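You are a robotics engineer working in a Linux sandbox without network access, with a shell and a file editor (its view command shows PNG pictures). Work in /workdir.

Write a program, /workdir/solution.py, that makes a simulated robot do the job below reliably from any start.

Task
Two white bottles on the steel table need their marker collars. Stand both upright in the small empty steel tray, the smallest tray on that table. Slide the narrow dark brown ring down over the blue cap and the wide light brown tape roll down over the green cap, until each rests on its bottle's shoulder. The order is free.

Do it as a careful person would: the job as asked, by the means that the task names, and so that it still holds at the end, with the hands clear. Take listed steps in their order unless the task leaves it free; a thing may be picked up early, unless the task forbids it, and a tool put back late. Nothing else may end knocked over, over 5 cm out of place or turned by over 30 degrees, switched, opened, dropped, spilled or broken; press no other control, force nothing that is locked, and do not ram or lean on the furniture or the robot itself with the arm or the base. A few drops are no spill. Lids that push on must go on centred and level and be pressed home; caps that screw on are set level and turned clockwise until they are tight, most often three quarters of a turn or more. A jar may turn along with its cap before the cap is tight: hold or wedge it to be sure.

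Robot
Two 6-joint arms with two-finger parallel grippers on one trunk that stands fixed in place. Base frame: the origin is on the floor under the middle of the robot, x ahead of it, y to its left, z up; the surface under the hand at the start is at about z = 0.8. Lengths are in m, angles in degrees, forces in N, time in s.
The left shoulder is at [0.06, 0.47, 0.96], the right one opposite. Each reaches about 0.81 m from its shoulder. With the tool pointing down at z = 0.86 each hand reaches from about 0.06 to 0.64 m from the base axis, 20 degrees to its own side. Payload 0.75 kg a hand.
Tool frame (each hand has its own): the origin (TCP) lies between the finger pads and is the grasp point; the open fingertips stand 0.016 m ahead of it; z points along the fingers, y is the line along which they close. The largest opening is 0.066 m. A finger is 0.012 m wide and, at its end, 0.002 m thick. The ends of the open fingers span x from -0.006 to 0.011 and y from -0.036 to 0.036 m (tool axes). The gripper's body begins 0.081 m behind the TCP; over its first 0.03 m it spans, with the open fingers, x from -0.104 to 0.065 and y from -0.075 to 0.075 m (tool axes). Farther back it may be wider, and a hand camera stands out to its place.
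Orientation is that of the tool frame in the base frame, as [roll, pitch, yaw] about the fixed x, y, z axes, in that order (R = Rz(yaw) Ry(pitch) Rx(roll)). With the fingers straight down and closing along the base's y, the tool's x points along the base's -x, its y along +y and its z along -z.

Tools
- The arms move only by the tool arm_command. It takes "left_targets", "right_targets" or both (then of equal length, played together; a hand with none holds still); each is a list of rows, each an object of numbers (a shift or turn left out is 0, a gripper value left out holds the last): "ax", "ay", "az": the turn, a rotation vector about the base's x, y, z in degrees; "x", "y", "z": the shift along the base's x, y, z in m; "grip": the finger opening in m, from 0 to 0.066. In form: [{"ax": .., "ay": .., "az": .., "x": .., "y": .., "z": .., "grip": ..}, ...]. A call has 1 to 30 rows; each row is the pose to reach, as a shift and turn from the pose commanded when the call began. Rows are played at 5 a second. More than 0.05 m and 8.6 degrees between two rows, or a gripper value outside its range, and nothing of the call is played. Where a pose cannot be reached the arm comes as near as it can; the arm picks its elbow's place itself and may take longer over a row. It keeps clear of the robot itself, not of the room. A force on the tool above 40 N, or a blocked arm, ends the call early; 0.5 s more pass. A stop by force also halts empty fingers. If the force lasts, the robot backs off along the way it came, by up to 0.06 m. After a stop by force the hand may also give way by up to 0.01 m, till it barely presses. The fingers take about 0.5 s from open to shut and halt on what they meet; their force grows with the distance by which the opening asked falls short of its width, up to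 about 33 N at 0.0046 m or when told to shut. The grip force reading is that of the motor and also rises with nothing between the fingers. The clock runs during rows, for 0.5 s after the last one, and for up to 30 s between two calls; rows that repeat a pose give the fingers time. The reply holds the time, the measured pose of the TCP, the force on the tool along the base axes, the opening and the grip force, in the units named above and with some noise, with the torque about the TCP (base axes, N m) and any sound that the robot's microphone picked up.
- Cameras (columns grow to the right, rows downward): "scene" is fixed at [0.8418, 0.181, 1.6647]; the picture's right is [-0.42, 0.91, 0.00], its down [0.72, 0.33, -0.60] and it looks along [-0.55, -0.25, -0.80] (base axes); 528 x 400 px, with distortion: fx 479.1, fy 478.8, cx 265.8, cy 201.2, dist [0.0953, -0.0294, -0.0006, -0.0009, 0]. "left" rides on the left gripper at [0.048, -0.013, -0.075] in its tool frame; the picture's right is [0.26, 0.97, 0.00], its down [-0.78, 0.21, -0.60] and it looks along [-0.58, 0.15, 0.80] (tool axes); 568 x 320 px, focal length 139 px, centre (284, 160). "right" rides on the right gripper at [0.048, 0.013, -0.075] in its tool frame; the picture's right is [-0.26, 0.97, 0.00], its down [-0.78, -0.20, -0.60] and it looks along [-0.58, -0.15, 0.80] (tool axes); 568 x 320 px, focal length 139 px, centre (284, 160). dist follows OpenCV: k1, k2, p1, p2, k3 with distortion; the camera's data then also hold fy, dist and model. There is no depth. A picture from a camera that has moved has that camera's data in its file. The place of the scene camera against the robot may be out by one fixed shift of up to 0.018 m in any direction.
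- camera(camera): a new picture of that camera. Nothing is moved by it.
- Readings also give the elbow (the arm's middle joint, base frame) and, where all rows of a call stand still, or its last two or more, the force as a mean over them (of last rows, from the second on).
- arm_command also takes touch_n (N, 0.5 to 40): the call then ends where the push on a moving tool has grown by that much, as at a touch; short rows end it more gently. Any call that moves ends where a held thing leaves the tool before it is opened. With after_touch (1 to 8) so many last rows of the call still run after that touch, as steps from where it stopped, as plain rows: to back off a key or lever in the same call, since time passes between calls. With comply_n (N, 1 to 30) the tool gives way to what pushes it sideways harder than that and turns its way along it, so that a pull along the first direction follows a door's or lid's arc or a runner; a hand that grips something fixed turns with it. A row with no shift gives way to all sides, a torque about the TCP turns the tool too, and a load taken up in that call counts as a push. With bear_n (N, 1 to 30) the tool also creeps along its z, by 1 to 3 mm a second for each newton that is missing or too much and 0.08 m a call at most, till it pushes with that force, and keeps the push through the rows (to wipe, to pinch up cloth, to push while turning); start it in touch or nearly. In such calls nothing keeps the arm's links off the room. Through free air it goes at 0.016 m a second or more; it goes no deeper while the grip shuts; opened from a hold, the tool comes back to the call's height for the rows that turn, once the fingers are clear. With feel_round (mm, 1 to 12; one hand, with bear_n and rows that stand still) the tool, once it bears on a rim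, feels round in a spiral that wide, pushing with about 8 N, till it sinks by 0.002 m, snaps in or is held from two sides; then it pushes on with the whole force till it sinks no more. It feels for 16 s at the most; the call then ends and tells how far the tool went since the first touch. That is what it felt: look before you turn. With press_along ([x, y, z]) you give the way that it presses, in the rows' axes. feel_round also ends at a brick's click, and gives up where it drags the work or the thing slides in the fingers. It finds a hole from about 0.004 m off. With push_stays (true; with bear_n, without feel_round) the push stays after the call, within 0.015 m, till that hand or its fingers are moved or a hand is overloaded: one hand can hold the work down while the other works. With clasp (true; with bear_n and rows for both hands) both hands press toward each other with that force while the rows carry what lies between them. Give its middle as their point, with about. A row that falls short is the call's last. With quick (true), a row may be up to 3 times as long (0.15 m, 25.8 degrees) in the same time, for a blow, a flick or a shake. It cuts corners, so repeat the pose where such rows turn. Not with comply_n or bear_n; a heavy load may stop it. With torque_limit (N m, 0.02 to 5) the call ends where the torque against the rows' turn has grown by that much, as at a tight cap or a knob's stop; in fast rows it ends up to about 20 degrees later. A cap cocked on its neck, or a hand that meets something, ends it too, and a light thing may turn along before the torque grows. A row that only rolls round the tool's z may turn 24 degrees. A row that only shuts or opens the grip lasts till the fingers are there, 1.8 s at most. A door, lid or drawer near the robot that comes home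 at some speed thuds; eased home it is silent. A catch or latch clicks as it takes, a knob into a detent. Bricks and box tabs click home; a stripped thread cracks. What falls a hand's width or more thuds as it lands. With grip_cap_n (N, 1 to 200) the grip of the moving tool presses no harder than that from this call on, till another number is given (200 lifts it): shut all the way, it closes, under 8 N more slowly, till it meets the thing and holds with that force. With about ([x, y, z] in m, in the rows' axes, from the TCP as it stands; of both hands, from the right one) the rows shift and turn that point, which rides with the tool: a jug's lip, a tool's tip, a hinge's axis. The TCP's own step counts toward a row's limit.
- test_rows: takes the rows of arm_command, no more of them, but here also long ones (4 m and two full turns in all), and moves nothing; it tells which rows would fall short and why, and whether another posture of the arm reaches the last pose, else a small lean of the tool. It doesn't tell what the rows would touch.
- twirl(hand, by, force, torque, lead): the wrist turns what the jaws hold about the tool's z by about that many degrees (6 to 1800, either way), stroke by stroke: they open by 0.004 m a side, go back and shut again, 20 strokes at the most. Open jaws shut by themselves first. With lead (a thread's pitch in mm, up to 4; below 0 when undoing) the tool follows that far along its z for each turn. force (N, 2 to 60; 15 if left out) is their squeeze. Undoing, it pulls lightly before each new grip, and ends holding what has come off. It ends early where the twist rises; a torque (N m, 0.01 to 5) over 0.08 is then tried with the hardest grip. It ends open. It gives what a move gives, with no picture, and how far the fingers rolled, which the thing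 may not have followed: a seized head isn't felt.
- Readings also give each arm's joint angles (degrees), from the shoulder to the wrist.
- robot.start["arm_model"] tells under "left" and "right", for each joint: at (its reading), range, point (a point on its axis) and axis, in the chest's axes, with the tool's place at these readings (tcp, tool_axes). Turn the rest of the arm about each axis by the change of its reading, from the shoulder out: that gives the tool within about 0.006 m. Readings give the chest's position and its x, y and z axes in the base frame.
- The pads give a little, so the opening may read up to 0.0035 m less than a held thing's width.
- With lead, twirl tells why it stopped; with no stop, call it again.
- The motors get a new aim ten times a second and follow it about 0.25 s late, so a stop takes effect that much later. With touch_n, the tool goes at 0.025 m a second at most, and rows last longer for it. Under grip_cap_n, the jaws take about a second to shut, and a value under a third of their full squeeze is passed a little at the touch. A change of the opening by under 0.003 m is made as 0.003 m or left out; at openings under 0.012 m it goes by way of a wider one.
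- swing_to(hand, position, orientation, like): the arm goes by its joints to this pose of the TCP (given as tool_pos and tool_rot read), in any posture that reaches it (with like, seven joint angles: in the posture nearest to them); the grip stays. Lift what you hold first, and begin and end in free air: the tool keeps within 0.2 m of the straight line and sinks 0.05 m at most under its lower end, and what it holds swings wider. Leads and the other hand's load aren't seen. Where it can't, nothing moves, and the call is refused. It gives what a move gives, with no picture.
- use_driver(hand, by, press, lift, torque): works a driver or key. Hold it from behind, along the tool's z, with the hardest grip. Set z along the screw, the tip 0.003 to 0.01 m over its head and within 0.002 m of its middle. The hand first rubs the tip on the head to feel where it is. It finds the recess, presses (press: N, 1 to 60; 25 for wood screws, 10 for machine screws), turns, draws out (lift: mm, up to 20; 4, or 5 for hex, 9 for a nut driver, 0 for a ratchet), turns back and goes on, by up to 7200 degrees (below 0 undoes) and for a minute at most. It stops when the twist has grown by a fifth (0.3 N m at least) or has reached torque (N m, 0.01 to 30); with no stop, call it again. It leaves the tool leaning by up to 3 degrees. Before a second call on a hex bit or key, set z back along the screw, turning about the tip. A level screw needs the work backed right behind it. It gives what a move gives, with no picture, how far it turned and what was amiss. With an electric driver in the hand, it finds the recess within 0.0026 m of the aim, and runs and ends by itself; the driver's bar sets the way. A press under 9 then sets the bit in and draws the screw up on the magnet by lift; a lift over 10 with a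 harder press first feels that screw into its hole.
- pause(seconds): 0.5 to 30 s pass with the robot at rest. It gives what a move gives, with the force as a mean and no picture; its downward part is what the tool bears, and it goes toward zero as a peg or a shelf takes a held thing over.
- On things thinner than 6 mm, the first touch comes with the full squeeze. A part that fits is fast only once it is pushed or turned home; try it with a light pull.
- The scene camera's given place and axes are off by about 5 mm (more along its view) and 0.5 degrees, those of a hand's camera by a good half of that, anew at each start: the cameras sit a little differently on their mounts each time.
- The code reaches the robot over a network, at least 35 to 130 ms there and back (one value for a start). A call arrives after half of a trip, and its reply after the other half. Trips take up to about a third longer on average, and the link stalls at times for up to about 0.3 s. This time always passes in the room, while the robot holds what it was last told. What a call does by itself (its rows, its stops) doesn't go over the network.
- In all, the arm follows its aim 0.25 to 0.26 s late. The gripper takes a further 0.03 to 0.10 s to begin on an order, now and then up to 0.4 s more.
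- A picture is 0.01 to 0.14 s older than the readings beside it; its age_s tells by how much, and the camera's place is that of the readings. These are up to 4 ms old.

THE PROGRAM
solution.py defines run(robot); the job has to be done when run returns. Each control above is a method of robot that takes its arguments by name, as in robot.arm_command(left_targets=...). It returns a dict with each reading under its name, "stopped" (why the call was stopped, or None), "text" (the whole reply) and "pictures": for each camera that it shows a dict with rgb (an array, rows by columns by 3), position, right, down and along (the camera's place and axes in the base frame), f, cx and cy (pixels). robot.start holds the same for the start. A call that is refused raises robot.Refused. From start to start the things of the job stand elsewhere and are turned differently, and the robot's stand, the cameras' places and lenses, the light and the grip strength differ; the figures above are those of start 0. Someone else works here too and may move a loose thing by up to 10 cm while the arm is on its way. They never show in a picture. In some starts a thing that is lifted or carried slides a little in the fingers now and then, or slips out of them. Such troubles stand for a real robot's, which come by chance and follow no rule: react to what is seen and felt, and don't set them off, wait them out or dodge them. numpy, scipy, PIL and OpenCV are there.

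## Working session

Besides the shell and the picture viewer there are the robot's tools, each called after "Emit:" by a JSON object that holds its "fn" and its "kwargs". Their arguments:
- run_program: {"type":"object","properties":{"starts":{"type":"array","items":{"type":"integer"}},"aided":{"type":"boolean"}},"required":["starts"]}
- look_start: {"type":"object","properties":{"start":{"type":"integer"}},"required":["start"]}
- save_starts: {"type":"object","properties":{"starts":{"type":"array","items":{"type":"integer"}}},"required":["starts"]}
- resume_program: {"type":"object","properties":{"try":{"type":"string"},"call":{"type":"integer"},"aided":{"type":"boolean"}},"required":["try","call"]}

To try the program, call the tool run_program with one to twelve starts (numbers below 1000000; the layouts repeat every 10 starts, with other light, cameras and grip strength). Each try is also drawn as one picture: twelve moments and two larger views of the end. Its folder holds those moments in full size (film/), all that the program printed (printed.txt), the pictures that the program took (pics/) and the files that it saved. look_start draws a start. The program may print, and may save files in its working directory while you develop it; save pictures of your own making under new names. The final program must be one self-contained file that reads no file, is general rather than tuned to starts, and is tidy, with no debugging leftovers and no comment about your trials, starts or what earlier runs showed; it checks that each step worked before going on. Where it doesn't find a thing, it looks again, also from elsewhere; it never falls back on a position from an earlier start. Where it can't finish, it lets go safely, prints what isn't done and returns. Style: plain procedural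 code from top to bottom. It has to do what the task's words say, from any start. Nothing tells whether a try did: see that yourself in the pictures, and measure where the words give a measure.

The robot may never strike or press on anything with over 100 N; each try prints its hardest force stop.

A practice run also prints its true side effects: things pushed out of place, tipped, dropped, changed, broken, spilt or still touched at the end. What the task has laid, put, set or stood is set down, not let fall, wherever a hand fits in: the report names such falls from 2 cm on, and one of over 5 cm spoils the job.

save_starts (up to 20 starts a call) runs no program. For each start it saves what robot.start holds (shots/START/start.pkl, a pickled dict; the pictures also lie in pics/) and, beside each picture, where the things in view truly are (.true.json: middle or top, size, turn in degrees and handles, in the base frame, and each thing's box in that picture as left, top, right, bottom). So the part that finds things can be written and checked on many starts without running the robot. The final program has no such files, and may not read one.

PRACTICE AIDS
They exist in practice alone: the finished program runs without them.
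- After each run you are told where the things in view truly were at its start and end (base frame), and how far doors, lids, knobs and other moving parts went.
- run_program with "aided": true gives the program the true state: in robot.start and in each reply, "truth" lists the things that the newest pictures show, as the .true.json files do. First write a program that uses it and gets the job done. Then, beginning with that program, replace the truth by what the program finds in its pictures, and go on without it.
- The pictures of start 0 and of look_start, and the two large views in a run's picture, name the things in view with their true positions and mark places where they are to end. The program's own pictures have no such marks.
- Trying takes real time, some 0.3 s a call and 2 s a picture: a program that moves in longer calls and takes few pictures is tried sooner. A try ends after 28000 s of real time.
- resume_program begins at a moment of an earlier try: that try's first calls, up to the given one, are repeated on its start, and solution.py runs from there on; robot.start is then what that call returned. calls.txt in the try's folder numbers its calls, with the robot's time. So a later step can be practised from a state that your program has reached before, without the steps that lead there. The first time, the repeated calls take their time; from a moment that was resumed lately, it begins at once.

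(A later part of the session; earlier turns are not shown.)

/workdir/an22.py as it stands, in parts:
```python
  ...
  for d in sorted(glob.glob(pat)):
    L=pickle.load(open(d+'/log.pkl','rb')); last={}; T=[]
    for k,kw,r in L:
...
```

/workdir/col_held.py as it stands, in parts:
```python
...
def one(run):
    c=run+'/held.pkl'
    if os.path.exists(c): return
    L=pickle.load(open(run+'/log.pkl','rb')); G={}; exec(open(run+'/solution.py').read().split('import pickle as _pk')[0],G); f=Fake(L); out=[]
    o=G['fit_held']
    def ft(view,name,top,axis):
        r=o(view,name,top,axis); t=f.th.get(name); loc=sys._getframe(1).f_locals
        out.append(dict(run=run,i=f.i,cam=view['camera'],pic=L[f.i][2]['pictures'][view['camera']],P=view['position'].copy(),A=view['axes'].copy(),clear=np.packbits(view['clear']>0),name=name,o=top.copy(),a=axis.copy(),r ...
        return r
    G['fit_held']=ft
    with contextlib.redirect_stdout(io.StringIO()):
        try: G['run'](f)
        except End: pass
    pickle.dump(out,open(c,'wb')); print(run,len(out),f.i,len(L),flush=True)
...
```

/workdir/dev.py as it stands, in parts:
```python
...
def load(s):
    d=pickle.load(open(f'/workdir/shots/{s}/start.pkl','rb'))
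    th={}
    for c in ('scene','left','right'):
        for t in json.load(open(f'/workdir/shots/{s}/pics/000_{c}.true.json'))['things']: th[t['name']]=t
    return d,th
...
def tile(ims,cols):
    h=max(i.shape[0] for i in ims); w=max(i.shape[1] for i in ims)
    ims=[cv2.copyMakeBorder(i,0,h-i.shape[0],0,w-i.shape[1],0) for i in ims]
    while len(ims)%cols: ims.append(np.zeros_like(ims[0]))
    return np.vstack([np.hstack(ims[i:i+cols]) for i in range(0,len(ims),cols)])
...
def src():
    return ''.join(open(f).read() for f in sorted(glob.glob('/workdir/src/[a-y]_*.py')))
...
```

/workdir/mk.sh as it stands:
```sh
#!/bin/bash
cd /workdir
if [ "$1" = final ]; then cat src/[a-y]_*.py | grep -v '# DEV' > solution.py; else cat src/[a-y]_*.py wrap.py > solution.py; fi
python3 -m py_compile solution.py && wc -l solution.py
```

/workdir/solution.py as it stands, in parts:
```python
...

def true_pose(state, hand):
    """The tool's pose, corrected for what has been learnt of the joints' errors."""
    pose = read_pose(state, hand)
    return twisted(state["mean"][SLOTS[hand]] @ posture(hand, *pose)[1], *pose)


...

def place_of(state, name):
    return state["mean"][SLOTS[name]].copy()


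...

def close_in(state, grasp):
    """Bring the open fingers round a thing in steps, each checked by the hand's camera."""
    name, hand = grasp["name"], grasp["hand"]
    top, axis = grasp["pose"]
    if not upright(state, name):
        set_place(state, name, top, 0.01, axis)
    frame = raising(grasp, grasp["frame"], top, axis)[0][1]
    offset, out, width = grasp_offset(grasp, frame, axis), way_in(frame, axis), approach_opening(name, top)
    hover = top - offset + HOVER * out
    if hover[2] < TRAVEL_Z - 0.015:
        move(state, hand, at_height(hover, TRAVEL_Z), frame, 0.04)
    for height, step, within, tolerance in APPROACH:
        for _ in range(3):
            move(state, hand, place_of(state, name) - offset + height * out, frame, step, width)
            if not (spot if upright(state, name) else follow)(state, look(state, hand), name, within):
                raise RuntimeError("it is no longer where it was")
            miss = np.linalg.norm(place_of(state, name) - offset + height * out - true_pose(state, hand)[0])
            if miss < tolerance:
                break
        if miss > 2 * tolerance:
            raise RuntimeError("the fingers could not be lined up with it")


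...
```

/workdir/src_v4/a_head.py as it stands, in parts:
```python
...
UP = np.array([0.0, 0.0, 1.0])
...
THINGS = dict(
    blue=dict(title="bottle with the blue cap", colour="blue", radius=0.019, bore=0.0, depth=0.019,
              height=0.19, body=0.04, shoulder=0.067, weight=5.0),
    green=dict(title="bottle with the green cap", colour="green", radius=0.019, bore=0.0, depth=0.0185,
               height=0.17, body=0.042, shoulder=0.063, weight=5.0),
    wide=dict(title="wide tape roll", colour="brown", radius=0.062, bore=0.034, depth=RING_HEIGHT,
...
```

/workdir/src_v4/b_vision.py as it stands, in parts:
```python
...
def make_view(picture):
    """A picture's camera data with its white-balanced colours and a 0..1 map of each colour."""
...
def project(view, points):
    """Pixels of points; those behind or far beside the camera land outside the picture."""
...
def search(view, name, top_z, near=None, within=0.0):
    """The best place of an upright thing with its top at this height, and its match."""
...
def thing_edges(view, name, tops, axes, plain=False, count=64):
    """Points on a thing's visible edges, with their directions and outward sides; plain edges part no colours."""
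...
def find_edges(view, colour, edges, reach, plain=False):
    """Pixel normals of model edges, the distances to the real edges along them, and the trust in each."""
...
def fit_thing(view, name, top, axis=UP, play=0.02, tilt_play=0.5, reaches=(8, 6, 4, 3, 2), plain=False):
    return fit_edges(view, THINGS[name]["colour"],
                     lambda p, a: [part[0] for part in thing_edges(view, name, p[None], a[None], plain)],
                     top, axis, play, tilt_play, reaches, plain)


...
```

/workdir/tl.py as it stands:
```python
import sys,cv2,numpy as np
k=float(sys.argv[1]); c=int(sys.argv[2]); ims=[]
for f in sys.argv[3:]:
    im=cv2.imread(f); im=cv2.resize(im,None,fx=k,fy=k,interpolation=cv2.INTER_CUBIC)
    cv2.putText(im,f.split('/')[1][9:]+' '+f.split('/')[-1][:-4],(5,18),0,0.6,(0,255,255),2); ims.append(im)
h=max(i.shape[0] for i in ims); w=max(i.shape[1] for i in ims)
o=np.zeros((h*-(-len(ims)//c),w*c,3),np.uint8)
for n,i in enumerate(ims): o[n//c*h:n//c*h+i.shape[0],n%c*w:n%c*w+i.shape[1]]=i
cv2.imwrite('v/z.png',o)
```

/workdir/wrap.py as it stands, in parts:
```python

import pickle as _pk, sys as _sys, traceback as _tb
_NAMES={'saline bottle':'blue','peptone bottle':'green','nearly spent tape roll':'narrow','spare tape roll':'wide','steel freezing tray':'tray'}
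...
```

View /workdir/runs/032_start6444/film.png

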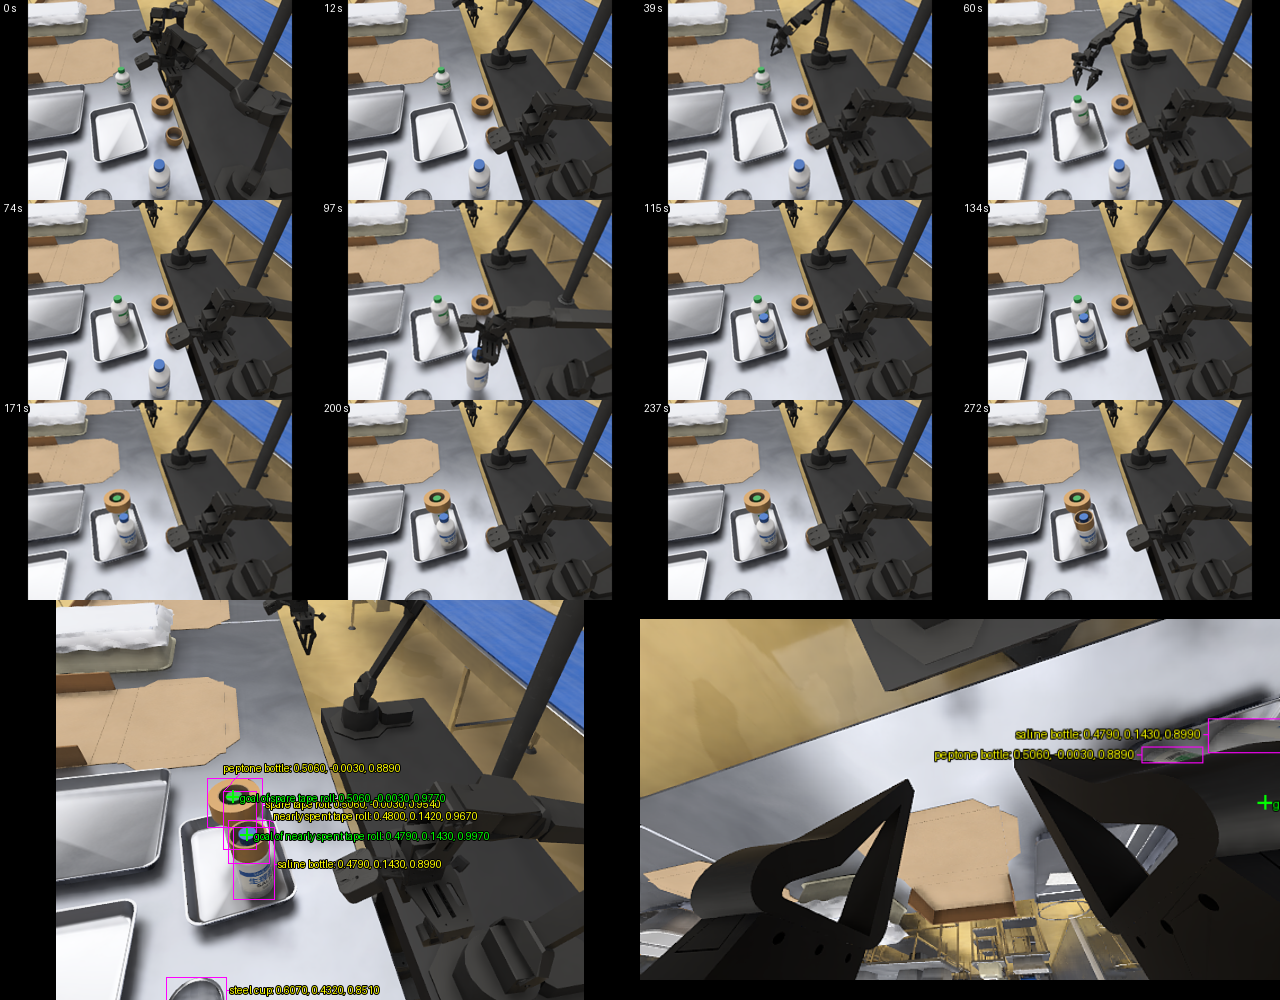

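View /workdir/runs/032_start8666/film.png

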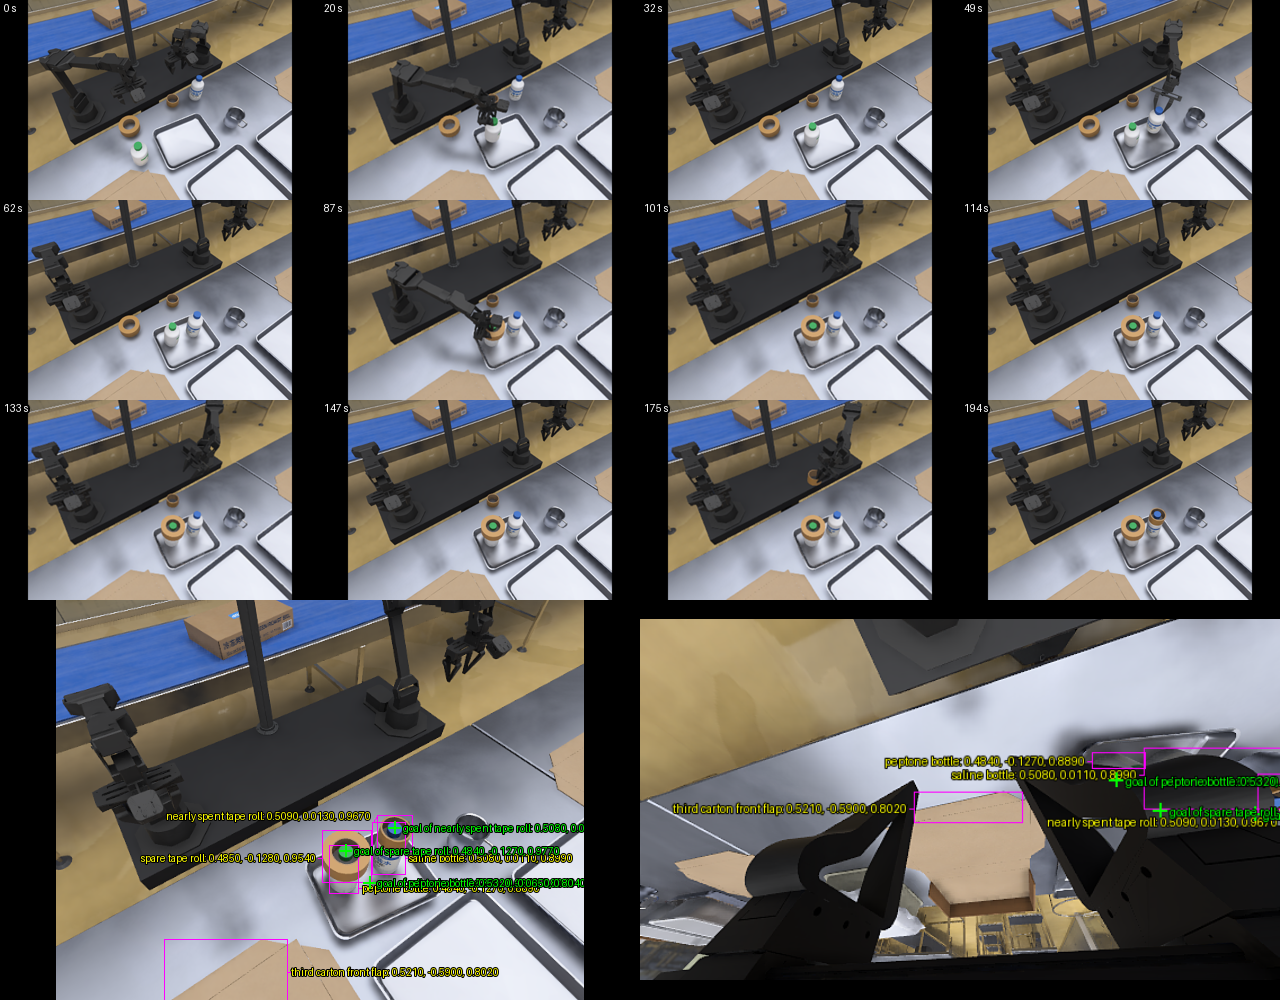

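```bash
cd /workdir && for s in 6444 8666; do ls runs/032_start$s/pics | grep png | sed 's/.png//' | tr '\n' ' '; echo; done
```

```text
000_left 000_right 000_scene 002_left 004_right 005_scene 006_scene 008_right 011_scene 014_left 016_scene 019_left 021_scene 025_right 027_right 029_right 032_right 035_right 038_right 039_scene 042_right 046_right 049_scene 050_scene 053_right 055_scene 058_left 060_scene 063_left 065_left 067_left 071_left 074_left 075_scene 078_left 082_left 085_scene 086_scene 088_right 091_scene 094_left 096_scene 100_right 102_right 104_right 108_right 110_right 113_right 116_right 118_right 121_right 125_scene 126_scene 128_right 130_scene 131_scene 132_scene 134_right 136_scene 138_right 140_scene 142_left 144_scene 146_left 148_scene 151_left 154_left 156_left 159_left 161_left 164_left 167_left 169_left 172_left 175_scene 
000_left 000_right 000_scene 002_left 004_right 005_scene 008_right 011_right 013_right 016_right 019_right 020_scene 023_right 027_right 031_scene 033_left 036_left 038_left 041_left 044_left 045_scene 048_left 052_left 056_scene 060_right 062_right 064_right 068_right 070_right 074_right 076_right 079_right 082_right 086_scene 090_left 092_left 094_left 100_scene 101_scene 104_left 106_scene 110_left 112_left 114_left 119_scene 120_scene 122_left 125_scene 129_left 131_left 133_left 137_left 139_left 142_left 144_left 147_left 150_left 153_scene 
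```

```bash
cd /workdir && ./mk.sh; p=runs/032_start8666/pics; q=runs/032_start6444/pics; python3 tl.py 0.9 3 $p/094_left.png $p/114_left.png $p/133_left.png $q/126_scene.png $q/128_right.png $q/146_left.png
```

```text
1313 solution.py
```

View /workdir/v/z.png

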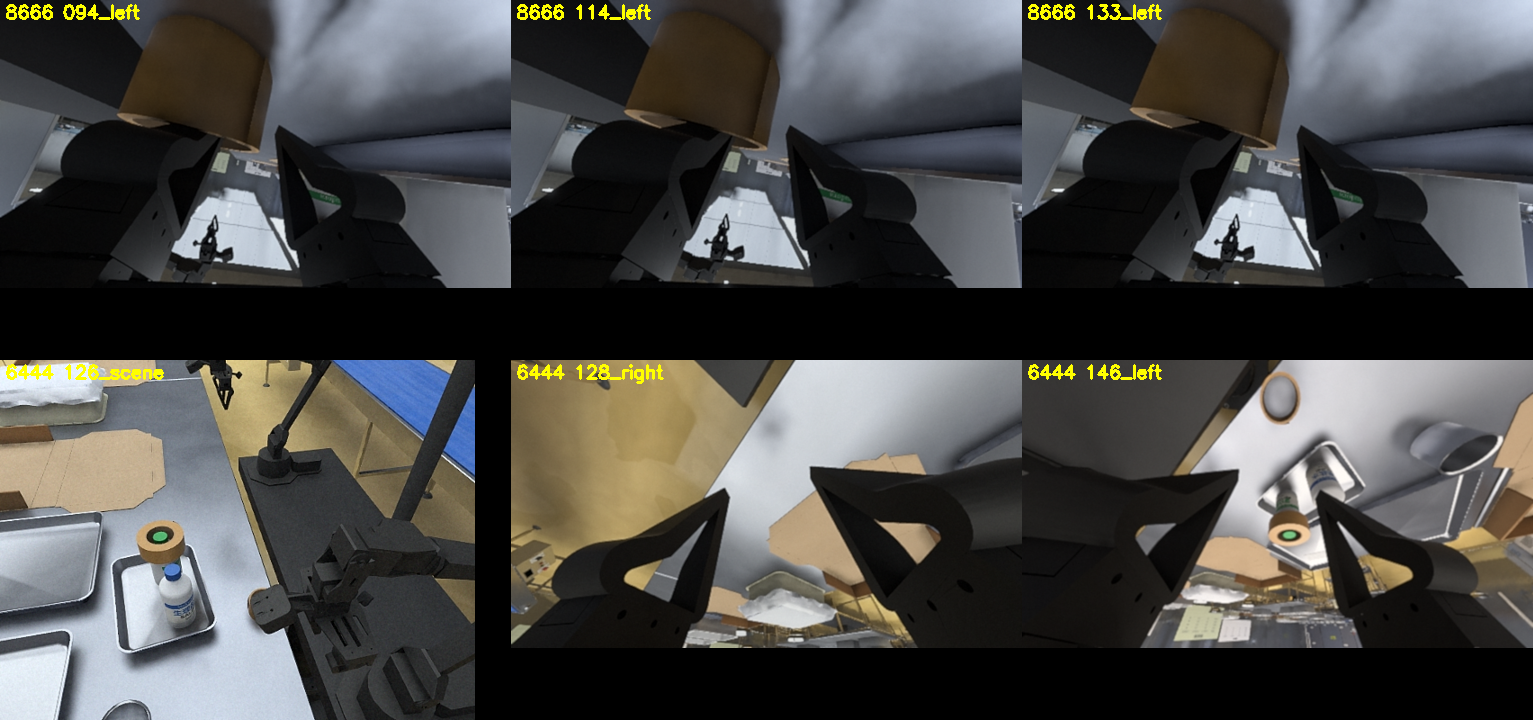

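Emit:
{"fn": "run_program", "kwargs": {"starts": [6444,8666], "aided": true}}

```text
start 6444: the program ran to its end; ended at 344 s after 213 calls; force stops 0; side effects: none; picture: runs/033_start6444/film.png
truly, at the start (base frame, m): saline bottle middle [0.371, 0.382, 0.895], turned -111.0 degrees; steel tray top [0.527, 0.072, 0.804], turned 97.0 degrees; nearly spent tape roll middle [0.255, 0.164, 0.824], turned -10.0 degrees; peptone bottle middle [0.476, -0.256, 0.885], turned -148.0 degrees; spare tape roll middle [0.271, -0.064, 0.824], turned -80.0 degrees; steel freezing tray middle [0.527, 0.072, 0.821], turned 97.0 degrees
truly, at the end (base frame, m): saline bottle middle [0.477, 0.139, 0.899], turned -132.0 degrees; steel tray top [0.527, 0.072, 0.804], turned 97.0 degrees; nearly spent tape roll middle [0.479, 0.14, 0.967], turned 38.0 degrees; peptone bottle middle [0.506, -0.004, 0.889], turned -157.0 degrees; spare tape roll middle [0.506, -0.006, 0.954], turned -126.0 degrees; steel cup middle [0.607, 0.432, 0.851], turned 5.0 degrees
truly, parts that move: third carton front flap turns from 90 (shut) to 0 (open) degrees: 0 at the start, 0 to 0 on the way, 0 at the end; third carton left flap turns from 90 (shut) to 0 (open) degrees: -0 at the start, -0 to -0 on the way, -0 at the end
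#29 r t=47 n=4 [0.4746, -0.2424, 1.0456] F7 w 0.0 stopped in row 4 (right hand): the held thing left the tool;
TROUBLE green it slipped out of the fingers
TROUBLE wide it could not be lined up with the cap

start 8666: the program ran to its end; ended at 131 s after 102 calls; force stops 0; side effects: none; picture: runs/033_start8666/film.png
truly, at the start (base frame, m): saline bottle middle [0.307, 0.205, 0.895], turned 38.0 degrees; steel tray top [0.532, -0.065, 0.804], turned 80.0 degrees; nearly spent tape roll middle [0.262, 0.041, 0.824], turned 47.0 degrees; peptone bottle middle [0.474, -0.326, 0.885], turned 166.0 degrees; spare tape roll middle [0.275, -0.29, 0.824], turned 142.0 degrees; steel freezing tray middle [0.532, -0.065, 0.821], turned 80.0 degrees
truly, at the end (base frame, m): saline bottle middle [0.51, 0.01, 0.899], turned -6.0 degrees; steel tray top [0.532, -0.065, 0.804], turned 80.0 degrees; nearly spent tape roll middle [0.51, 0.011, 0.967], turned 83.0 degrees; peptone bottle middle [0.484, -0.127, 0.889], turned -175.0 degrees; spare tape roll middle [0.485, -0.127, 0.954], turned 118.0 degrees; third carton front flap middle [0.521, -0.59, 0.802], turned to 0.0 degrees (shut 90.0, open 0.0)
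truly, parts that move: third carton front flap turns from 90 (shut) to 0 (open) degrees: 0 at the start, 0 to 0 on the way, 0 at the end; third carton left flap turns from 90 (shut) to 0 (open) degrees: -0 at the start, -0 to -0 on the way, -0 at the end; third carton lid turns from 90 (shut) to 0 (open) degrees: -0 at the start, -0 to -0 on the way, -0 at the end
```

```bash
cd /workdir && grep -E "PLAN narrow|spot (left|right) narrow" runs/033_start8666/out.txt; echo; grep -E "POSE|INSPECT|ROUND|PLAN|spot [a-z]+ narrow|TROUBLE" runs/033_start6444/out.txt | cut -c1-110; echo; cat dev.py | head -60; for n in narrow wide blue green; do echo $n; grep -h -E "spot (left|right) $n" runs/01[789]_*/out.txt runs/03[013]_*/out.txt runs/028*/out.txt | awk '{printf "%.2f %s %s %s\n", $(NF-2)+$(NF-1), $(NF-2), $(NF-1), $NF}' | sort -n | head -14 | tr '\n' ';'; echo; done
```

```text
PLAN narrow left -1 45 10.2 None
  spot left narrow [0.263 0.043 0.849] 0.94 0.85 2
  spot left narrow [0.262 0.043 0.849] 0.94 0.93 2
  spot left narrow [0.261 0.051 0.851] 0.60 0.39 1
  spot left narrow [0.262 0.053 0.85 ] 0.66 0.36 1
  spot left narrow [0.263 0.052 0.849] 0.58 0.36 0
  spot left narrow [0.512 0.01  0.988] 0.57 0.77 1

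  spot scene narrow [ 0.157 -0.718  0.848] 0.45 0.14 0
  POSE narrow [ 0.232 -0.459  0.963] [1. 0. 0.] 1.33
  INSPECT narrow [ 0.209 -0.461  0.965] [ 0.996  0.009 -0.087] 0.37
  POSE narrow [0.934 0.541 0.885] [0.    0.707 0.707] 1.09
  INSPECT narrow [0.934 0.526 0.87 ] [0.028 0.681 0.732] 0.19
  POSE narrow [0.23  0.145 0.85 ] [0. 0. 1.] 1.68
  INSPECT narrow [0.23  0.146 0.823] [-0.009  0.002  1.   ] 0.55
  spot left narrow [0.226 0.144 0.812] 0.61 0.60 2
ROUND ['blue', 'green', 'narrow', 'tray', 'wide'] ['green', 'blue']
PLAN green right 0 45 1.4 None
TROUBLE green it slipped out of the fingers
  POSE narrow [ 0.15  -0.648  0.87 ] [0. 0. 1.] 1.07
  INSPECT narrow [ 0.148 -0.651  0.846] [0.001 0.001 1.   ] 0.09
  POSE narrow [0.225 0.138 0.85 ] [0. 0. 1.] 2.05
  INSPECT narrow [0.225 0.136 0.814] [0.032 0.045 0.998] 0.44
  spot left narrow [0.226 0.136 0.833] 0.64 0.45 3
  spot scene narrow [0.252 0.167 0.848] 0.38 0.25 0
  POSE green [ 0.472 -0.248  0.972] [0. 0. 1.] 4.40
  INSPECT green [ 0.475 -0.247  0.883] [-0.002  0.     1.   ] 1.00
ROUND ['blue', 'green', 'narrow', 'tray', 'wide'] ['green', 'blue']
PLAN green right 0 45 1.5 None
  POSE narrow [ 0.186 -0.603  0.883] [1. 0. 0.] 1.07
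  INSPECT narrow [ 0.165 -0.603  0.882] [ 0.998 -0.001  0.056] 0.22
  POSE narrow [0.225 0.135 0.85 ] [0. 0. 1.] 1.94
  INSPECT narrow [0.226 0.133 0.815] [0.029 0.048 0.998] 0.44
  spot left narrow [0.233 0.12  0.77 ] 0.69 0.48 2
  spot scene narrow [0.251 0.166 0.848] 0.35 0.20 0
ROUND ['blue', 'green', 'narrow', 'tray', 'wide'] ['blue', 'wide']
PLAN blue left 0 25 0.1 None
  POSE narrow [ 0.213 -0.376  1.003] [1. 0. 0.] 1.10
  INSPECT narrow [ 0.188 -0.378  1.004] [ 0.999  0.015 -0.044] 0.24
  POSE narrow [0.24  0.155 0.85 ] [0. 0. 1.] 1.68
  INSPECT narrow [0.241 0.154 0.813] [-0.    0.02  1.  ] 0.40
  spot left narrow [0.243 0.153 0.827] 0.62 0.44 0
ROUND ['blue', 'green', 'narrow', 'tray', 'wide'] ['wide', 'narrow']
PLAN wide right 1 45 9.8 None
TROUBLE wide it could not be lined up with the cap
  POSE wide [ 0.41  -0.235  0.85 ] [0. 0. 1.] 3.55
  INSPECT wide [ 0.41  -0.235  0.823] [-0.035 -0.016  0.999] 0.99
  POSE narrow [ 0.202 -0.578  0.883] [1. 0. 0.] 1.31
  INSPECT narrow [ 0.177 -0.579  0.882] [1.    0.002 0.025] 0.49
  POSE narrow [0.24  0.155 0.85 ] [0. 0. 1.] 1.69
  INSPECT narrow [0.242 0.153 0.813] [0.    0.028 1.   ] 0.44
  spot left narrow [0.243 0.152 0.831] 0.61 0.41 1
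ROUND ['blue', 'green', 'narrow', 'tray', 'wide'] ['wide', 'narrow']
PLAN wide right 1 45 10.4 None
  POSE narrow [ 0.19  -0.583  0.883] [1. 0. 0.] 1.12
  INSPECT narrow [ 0.169 -0.58   0.883] [1.    0.013 0.019] 0.18
  POSE narrow [0.24  0.157 0.85 ] [0. 0. 1.] 1.71
  INSPECT narrow [0.242 0.154 0.815] [-0.004  0.024  1.   ] 0.39
  spot left narrow [0.243 0.152 0.829] 0.63 0.43 1
ROUND ['blue', 'green', 'narrow', 'tray', 'wide'] ['narrow']
PLAN narrow left -1 25 0.8 None
  spot left narrow [0.253 0.161 0.852] 0.82 0.75 2
  spot left narrow [0.252 0.165 0.85 ] 0.96 0.94 1
  spot left narrow [0.251 0.166 0.849] 0.87 0.89 1
  spot left narrow [0.475 0.142 0.991] 0.67 0.83 2
  spot scene narrow [0.476 0.139 0.991] 0.62 0.68 1
ROUND ['blue', 'green', 'narrow', 'tray', 'wide'] []

import pickle,json,numpy as np,cv2,glob,os
def load(s):
    d=pickle.load(open(f'/workdir/shots/{s}/start.pkl','rb'))
    th={}
    for c in ('scene','left','right'):
        for t in json.load(open(f'/workdir/shots/{s}/pics/000_{c}.true.json'))['things']: th[t['name']]=t
    return d,th
def proj(p,X):
    X=np.atleast_2d(X)-np.array(p['position'])
    z=X@np.array(p['along']); x=X@np.array(p['right'])/z; y=X@np.array(p['down'])/z
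    if p.get('dist') is not None:
        k1,k2,p1,p2,k3=p['dist']; r=x*x+y*y; g=1+k1*r+k2*r*r+k3*r**3
        x,y=x*g+2*p1*x*y+p2*(r+2*x*x), y*g+p1*(r+2*y*y)+2*p2*x*y
    return np.stack([p['cx']+p['f']*x,p['cy']+p.get('fy',p['f'])*y],1)
def circ(c,r,z,n=60):
    a=np.linspace(0,2*np.pi,n)
    return np.stack([c[0]+r*np.cos(a),c[1]+r*np.sin(a),np.full(n,z)],1)
def tile(ims,cols):
    h=max(i.shape[0] for i in ims); w=max(i.shape[1] for i in ims)
    ims=[cv2.copyMakeBorder(i,0,h-i.shape[0],0,w-i.shape[1],0) for i in ims]
    while len(ims)%cols: ims.append(np.zeros_like(ims[0]))
    return np.vstack([np.hstack(ims[i:i+cols]) for i in range(0,len(ims),cols)])
NAMES={'blue':'saline bottle','green':'peptone bottle','narrow':'nearly spent tape roll','wide':'spare tape roll'}
def ttop(th,n):
    t=th[NAMES[n]]; H={'blue':.19,'green':.17}.get(n,.048); return np.array(t['centre'])+[0,0,H/2]
def src():
    return ''.join(open(f).read() for f in sorted(glob.glob('/workdir/src/[a-y]_*.py')))
np.set_printoptions(precision=1,suppress=True,linewidth=200)
narrow
0.51 0.40 0.11 0;0.55 0.44 0.11 2;0.65 0.46 0.19 1;0.66 0.53 0.13 0;0.94 0.58 0.36 0;0.97 0.54 0.43 1;0.99 0.60 0.39 1;1.02 0.61 0.41 1;1.02 0.66 0.36 1;1.06 0.62 0.44 0;1.06 0.63 0.43 1;1.08 0.54 0.54 2;1.09 0.64 0.45 3;1.11 0.62 0.49 2;
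wide
0.50 0.40 0.10 1;1.03 0.44 0.59 1;1.06 0.46 0.60 0;1.10 0.47 0.63 1;1.10 0.51 0.59 1;1.11 0.50 0.61 1;1.13 0.52 0.61 1;1.18 0.52 0.66 0;1.20 0.57 0.63 1;1.23 0.53 0.70 0;1.25 0.56 0.69 0;1.27 0.57 0.70 0;1.27 0.77 0.50 2;1.28 0.57 0.71 1;
blue
1.14 0.56 0.58 2;1.29 0.72 0.57 1;1.38 0.81 0.57 2;1.41 0.80 0.61 4;1.47 0.76 0.71 13;1.55 0.98 0.57 2;1.61 0.95 0.66 4;1.62 0.91 0.71 4;1.63 0.81 0.82 4;1.64 0.90 0.74 3;1.65 0.76 0.89 3;1.66 0.75 0.91 3;1.66 0.77 0.89 3;1.68 0.92 0.76 4;
green
1.62 0.98 0.64 2;1.66 0.98 0.68 1;1.76 0.98 0.78 5;1.84 0.98 0.86 6;1.86 0.91 0.95 1;1.86 0.98 0.88 2;1.86 0.98 0.88 3;1.87 0.98 0.89 1;1.87 0.98 0.89 1;1.87 0.98 0.89 5;1.87 0.98 0.89 6;1.87 0.98 0.89 7;1.89 0.98 0.91 2;1.89 0.98 0.91 2;
```

```bash
cd /workdir && export OMP_NUM_THREADS=1 OPENBLAS_NUM_THREADS=1 && ls shots | wc -l && ls shots | sort -n | tr '\n' ' ' && cat > an23.py <<'E'
import sys,glob,pickle,re,numpy as np
N={'saline bottle':'blue','peptone bottle':'green','nearly spent tape roll':'narrow','spare tape roll':'wide'}
rows=[]
for pat in sys.argv[1:]:
  for d in sorted(glob.glob(pat)):
    try: lines=open(d+'/out.txt').read().split('\n')
    except Exception: continue
    T={}
    for l in lines:
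        v=[np.array(x.replace(',',' ').split(),float) for x in re.findall(r'\[([-0-9., e+]+)\]',l)]; w=l.split()
        if not w: continue
        if w[0]=='TRUE': T[w[1]]=(v[0],w[w.index('tilt')+1])
        if w[0]=='POSE': sc=float(w[-1])
        if w[0]=='INSPECT' and w[1] in T and len(v)>1:
            rows.append((w[1],np.linalg.norm(v[0]-T[w[1]][0])<0.06,v[1][2]>0.98,sc,float(w[-1]),d[5:],v[0]))
for n in ('narrow','wide','blue','green'):
    for ok in (1,0):
        for up in (1,0):
            a=sorted((r for r in rows if r[:3]==(n,ok,up)),key=lambda r:(r[3]+r[4])*(1 if ok else -1))
            print(n,'true' if ok else 'FALSE','up' if up else 'tilted',len(a),' '.join('%.2f+%.2f'%r[3:5]+('' if ok else '(%s %.2f %.2f)'%(r[5],r[6][0],r[6][2])) for r in a[:6]))
E
python3 an23.py 'runs/019_*' 'runs/02*' 'runs/03*'
```

```text
60
0 1 2 3 4 5 6 7 8 9 10 11 12 13 14 15 16 17 18 19 20 21 22 23 24 25 26 27 28 29 30 31 32 33 34 35 36 37 38 39 40 41 42 43 44 45 46 47 48 49 50 51 52 53 54 55 56 57 58 59 narrow true up 21 1.68+0.40 1.71+0.39 1.69+0.44 1.68+0.55 1.94+0.44 2.05+0.44
narrow true tilted 3 1.08+0.20 1.16+0.34 2.02+0.35
narrow FALSE up 1 1.07+0.09(033_start6444 0.15 0.85)
narrow FALSE tilted 6 1.31+0.49(033_start6444 0.18 0.88) 1.33+0.37(033_start6444 0.21 0.96) 1.10+0.24(033_start6444 0.19 1.00) 1.12+0.18(033_start6444 0.17 0.88) 1.07+0.22(033_start6444 0.17 0.88) 1.09+0.19(033_start6444 0.93 0.87)
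wide true up 25 3.01+0.94 3.04+0.91 3.09+0.92 3.08+0.94 3.24+0.93 3.22+1.00
wide true tilted 22 2.74+0.88 2.77+0.96 2.76+0.98 2.82+0.95 3.02+0.94 3.03+0.95
wide FALSE up 0 
wide FALSE tilted 0 
blue true up 45 3.80+0.67 3.85+0.62 3.82+0.70 3.86+0.68 3.89+0.68 3.91+0.68
blue true tilted 2 3.33+0.80 3.66+0.79
blue FALSE up 0 
blue FALSE tilted 0 
green true up 25 2.92+0.74 2.91+0.87 3.39+0.80 3.40+0.80 3.71+0.78 3.73+0.79
green true tilted 26 3.11+0.75 3.12+0.75 3.09+0.79 3.09+0.79 3.09+0.79 3.07+0.82
green FALSE up 0 
green FALSE tilted 2 3.00+0.83(020_start66 0.53 0.88) 1.32+0.39(020_start66 0.43 0.90)
```

```bash
cd /workdir && export OMP_NUM_THREADS=1 OPENBLAS_NUM_THREADS=1 && cat > replay.py <<'E'
"""Replay a logged run through given source; hooks can be installed in the namespace."""
import pickle,io,contextlib,numpy as np
from dev import src
class End(BaseException): pass
class Fake:
    class Refused(Exception): pass
    def __init__(s,L): s.L=L; s.i=0; s.start=L[0][2]
    def __getattr__(s,k):
        def f(**kw):
            s.i+=1
            if s.i>=len(s.L) or s.L[s.i][0]!=k or set(kw)!=set(s.L[s.i][1]) or kw.get('camera')!=s.L[s.i][1].get('camera'): raise End()
            return s.L[s.i][2]
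        return f
def replay(d,hook):
    L=pickle.load(open(d+'/log.pkl','rb')); S={}
    code=open(d+'/solution.py').read().split('import pickle as _pk')[0]
    exec(code,S); r=Fake(L); hook(S,r)
    with contextlib.redirect_stdout(io.StringIO()):
        try: S['run'](r)
        except End: pass
    return r.i,len(L)
E
cat > grab.py <<'E'
import sys,glob,os
from replay import *
os.makedirs('spots',exist_ok=True)
for pat in sys.argv[1:]:
  for d in sorted(glob.glob(pat)):
    out=[]
    def hook(S,r):
        sp=S['spot']
        def spot(state,view,name,within=None):
            if view['camera']!='scene' and sys._getframe(1).f_code.co_name=='close_in':
                out.append(dict(i=r.i,name=name,within=within,near=S['place_of'](state,name),pic=r.L[r.i][2]['pictures'][view['camera']],position=view['position'].copy(),axes=view['axes'].copy(),clear=np.packbits(view['clear']>0),tcp=S['true_pose'](state,view['camera'])))
            return sp(state,view,name,within)
        S['spot']=spot
    print(d,replay(d,hook),len(out),flush=True); pickle.dump(out,open('spots/'+d[5:]+'.pkl','wb'))
E
time python3 grab.py 'runs/033_start8666'
```

```text
runs/033_start8666 (102, 103) 14
real	0m10.272s
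user	0m9.836s
sys	0m0.399s
```

```bash
cd /workdir && export OMP_NUM_THREADS=1 OPENBLAS_NUM_THREADS=1 && (python3 grab.py 'runs/01[78]_*' > g1.txt & python3 grab.py 'runs/019_*' 'runs/03[01]_*' 'runs/033_start6444' > g2.txt; wait; cat g1.txt g2.txt | awk '{printf "%s%s%s ", $2,$3,$4}'); cat > sp1.py <<'E'
import sys
from dev import *
exec(src())
def mk(c):
    v=make_view(c['pic']); v.update(position=c['position'],axes=c['axes'],clear=np.unpackbits(c['clear']).reshape(v['light'].shape).astype(np.float32)); return v
def draw(c,v,top,axis,plain=False,k=3):
    im=cv2.resize(np.clip(c['pic']['rgb'][:,:,::-1]*1.8,0,255).astype(np.uint8),None,fx=k,fy=k,interpolation=cv2.INTER_CUBIC)
    e=[p[0] for p in thing_edges(v,c['name'],top[None],axis[None],plain)]
    n,o,t,vis=find_edges(v,THINGS[c['name']]['colour'],e,4,plain)
    for p,nn,oo,tt,vv in zip(project(v,e[0]),n,o,t,vis):
        cv2.circle(im,tuple(((p+.5)*k).astype(int).tolist()),2,(255,0,0) if not vv else (0,255,0) if tt>.3 and abs(oo)<1.2 else (0,255,255) if tt>.3 else (0,0,255),-1)
    return im
if __name__=='__main__':
    C=pickle.load(open('spots/033_start8666.pkl','rb')); ims=[]
    for c in C[-4:-2]:
        v=mk(c); top,score=search(v,c['name'],c['near'][2],c['near'],c['within']); t,a,sh=fit_thing(v,c['name'],top,UP,0.03,3)
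        print(c['near']*1000,top*1000,t*1000,score,sh,c['tcp'][0]*1000,v['position']*1000)
        ims+=[draw(c,v,t,a)[:700,250:1050],cv2.resize(cv2.cvtColor((v['brown']*255).astype(np.uint8),cv2.COLOR_GRAY2BGR),None,fx=3,fy=3)[:700,250:1050]]
    cv2.imwrite('v/z.png',tile(ims,2))
E
python3 sp1.py
```

```text
Still running in the background as job /tmp/bash_jobs.1000/cc391cfddc81 (pid 9187).
```

View /workdir/v/z.png

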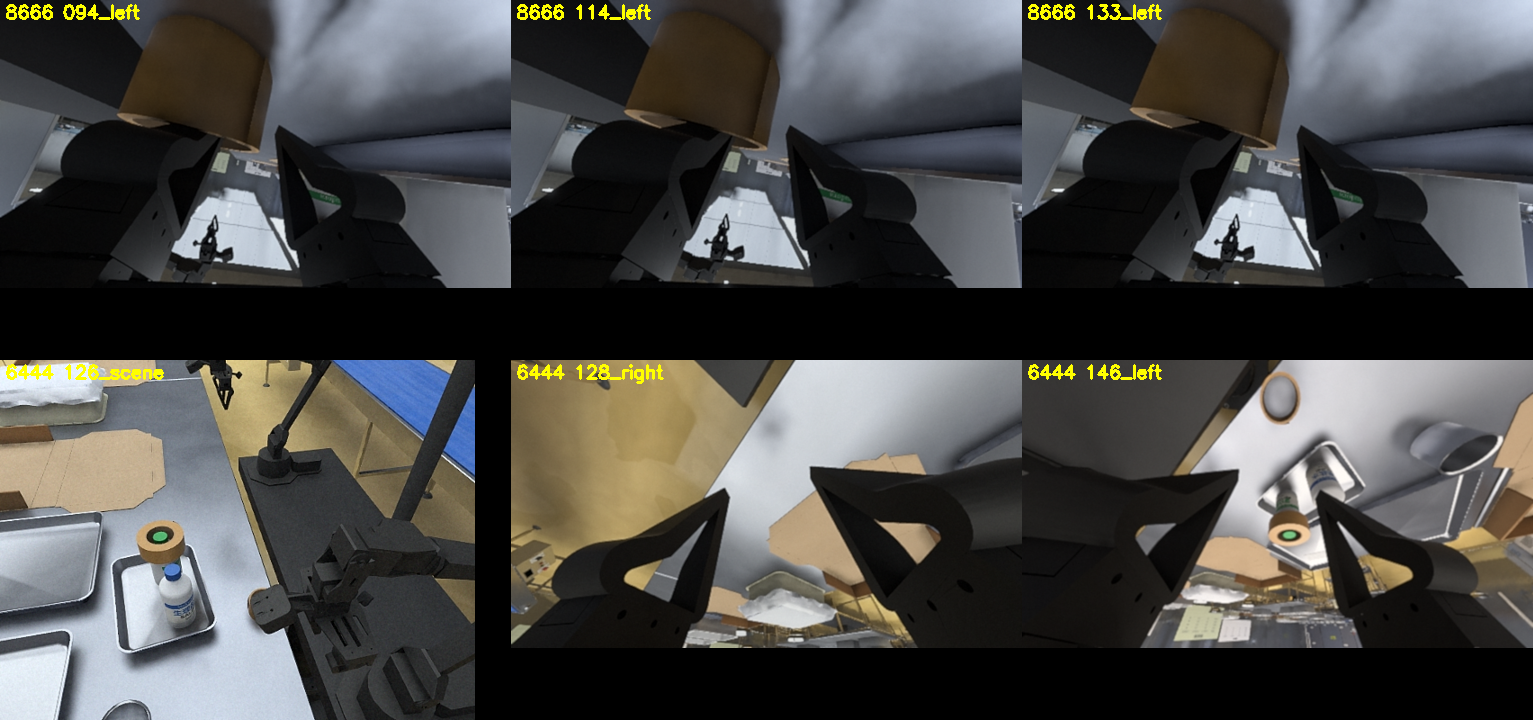

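```bash
cat /tmp/bash_jobs.1000/cc391cfddc81/stdout /tmp/bash_jobs.1000/cc391cfddc81/stderr
```

```text
(118,119)15 (96,97)12 (133,134)15 (116,117)16 (96,97)12 (96,97)12 (98,99)13 (115,116)15 (96,97)12 (138,139)18 (120,121)15 (96,97)12 (96,97)12 (126,127)14 (96,97)12 (96,97)12 (96,97)12 (169,170)21 (115,116)15 (98,99)13 (155,156)22 (130,131)16 (118,119)16 (118,119)14 (98,99)12 (112,113)14 (117,118)14 (98,99)12 (172,173)15 (106,107)12 (172,173)24 (119,120)15 (116,117)15 (98,99)12 (98,99)12 (100,101)13 (116,117)15 (121,122)16 (191,192)21 (98,99)12 (130,131)18 (100,101)13 (116,117)15 (154,155)18 (98,99)12 (120,121)15 (174,175)21 (163,164)23 (112,113)14 (151,152)21 (98,99)12 (112,113)14 (213,214)19 [262.3  41.6 848.1] [265.   45.  848.1] [262.   43.1 849.3] 0.9401727 0.9322033898305084 [303.3  67.  876.6] [298.5 158.1 894.5]
[262.2  41.9 848.2] [265.   50.  848.2] [260.9  51.2 851.5] 0.6036285 0.38571428571428573 [298.8  41.5 841.5] [293.3 132.2 859.7]
```

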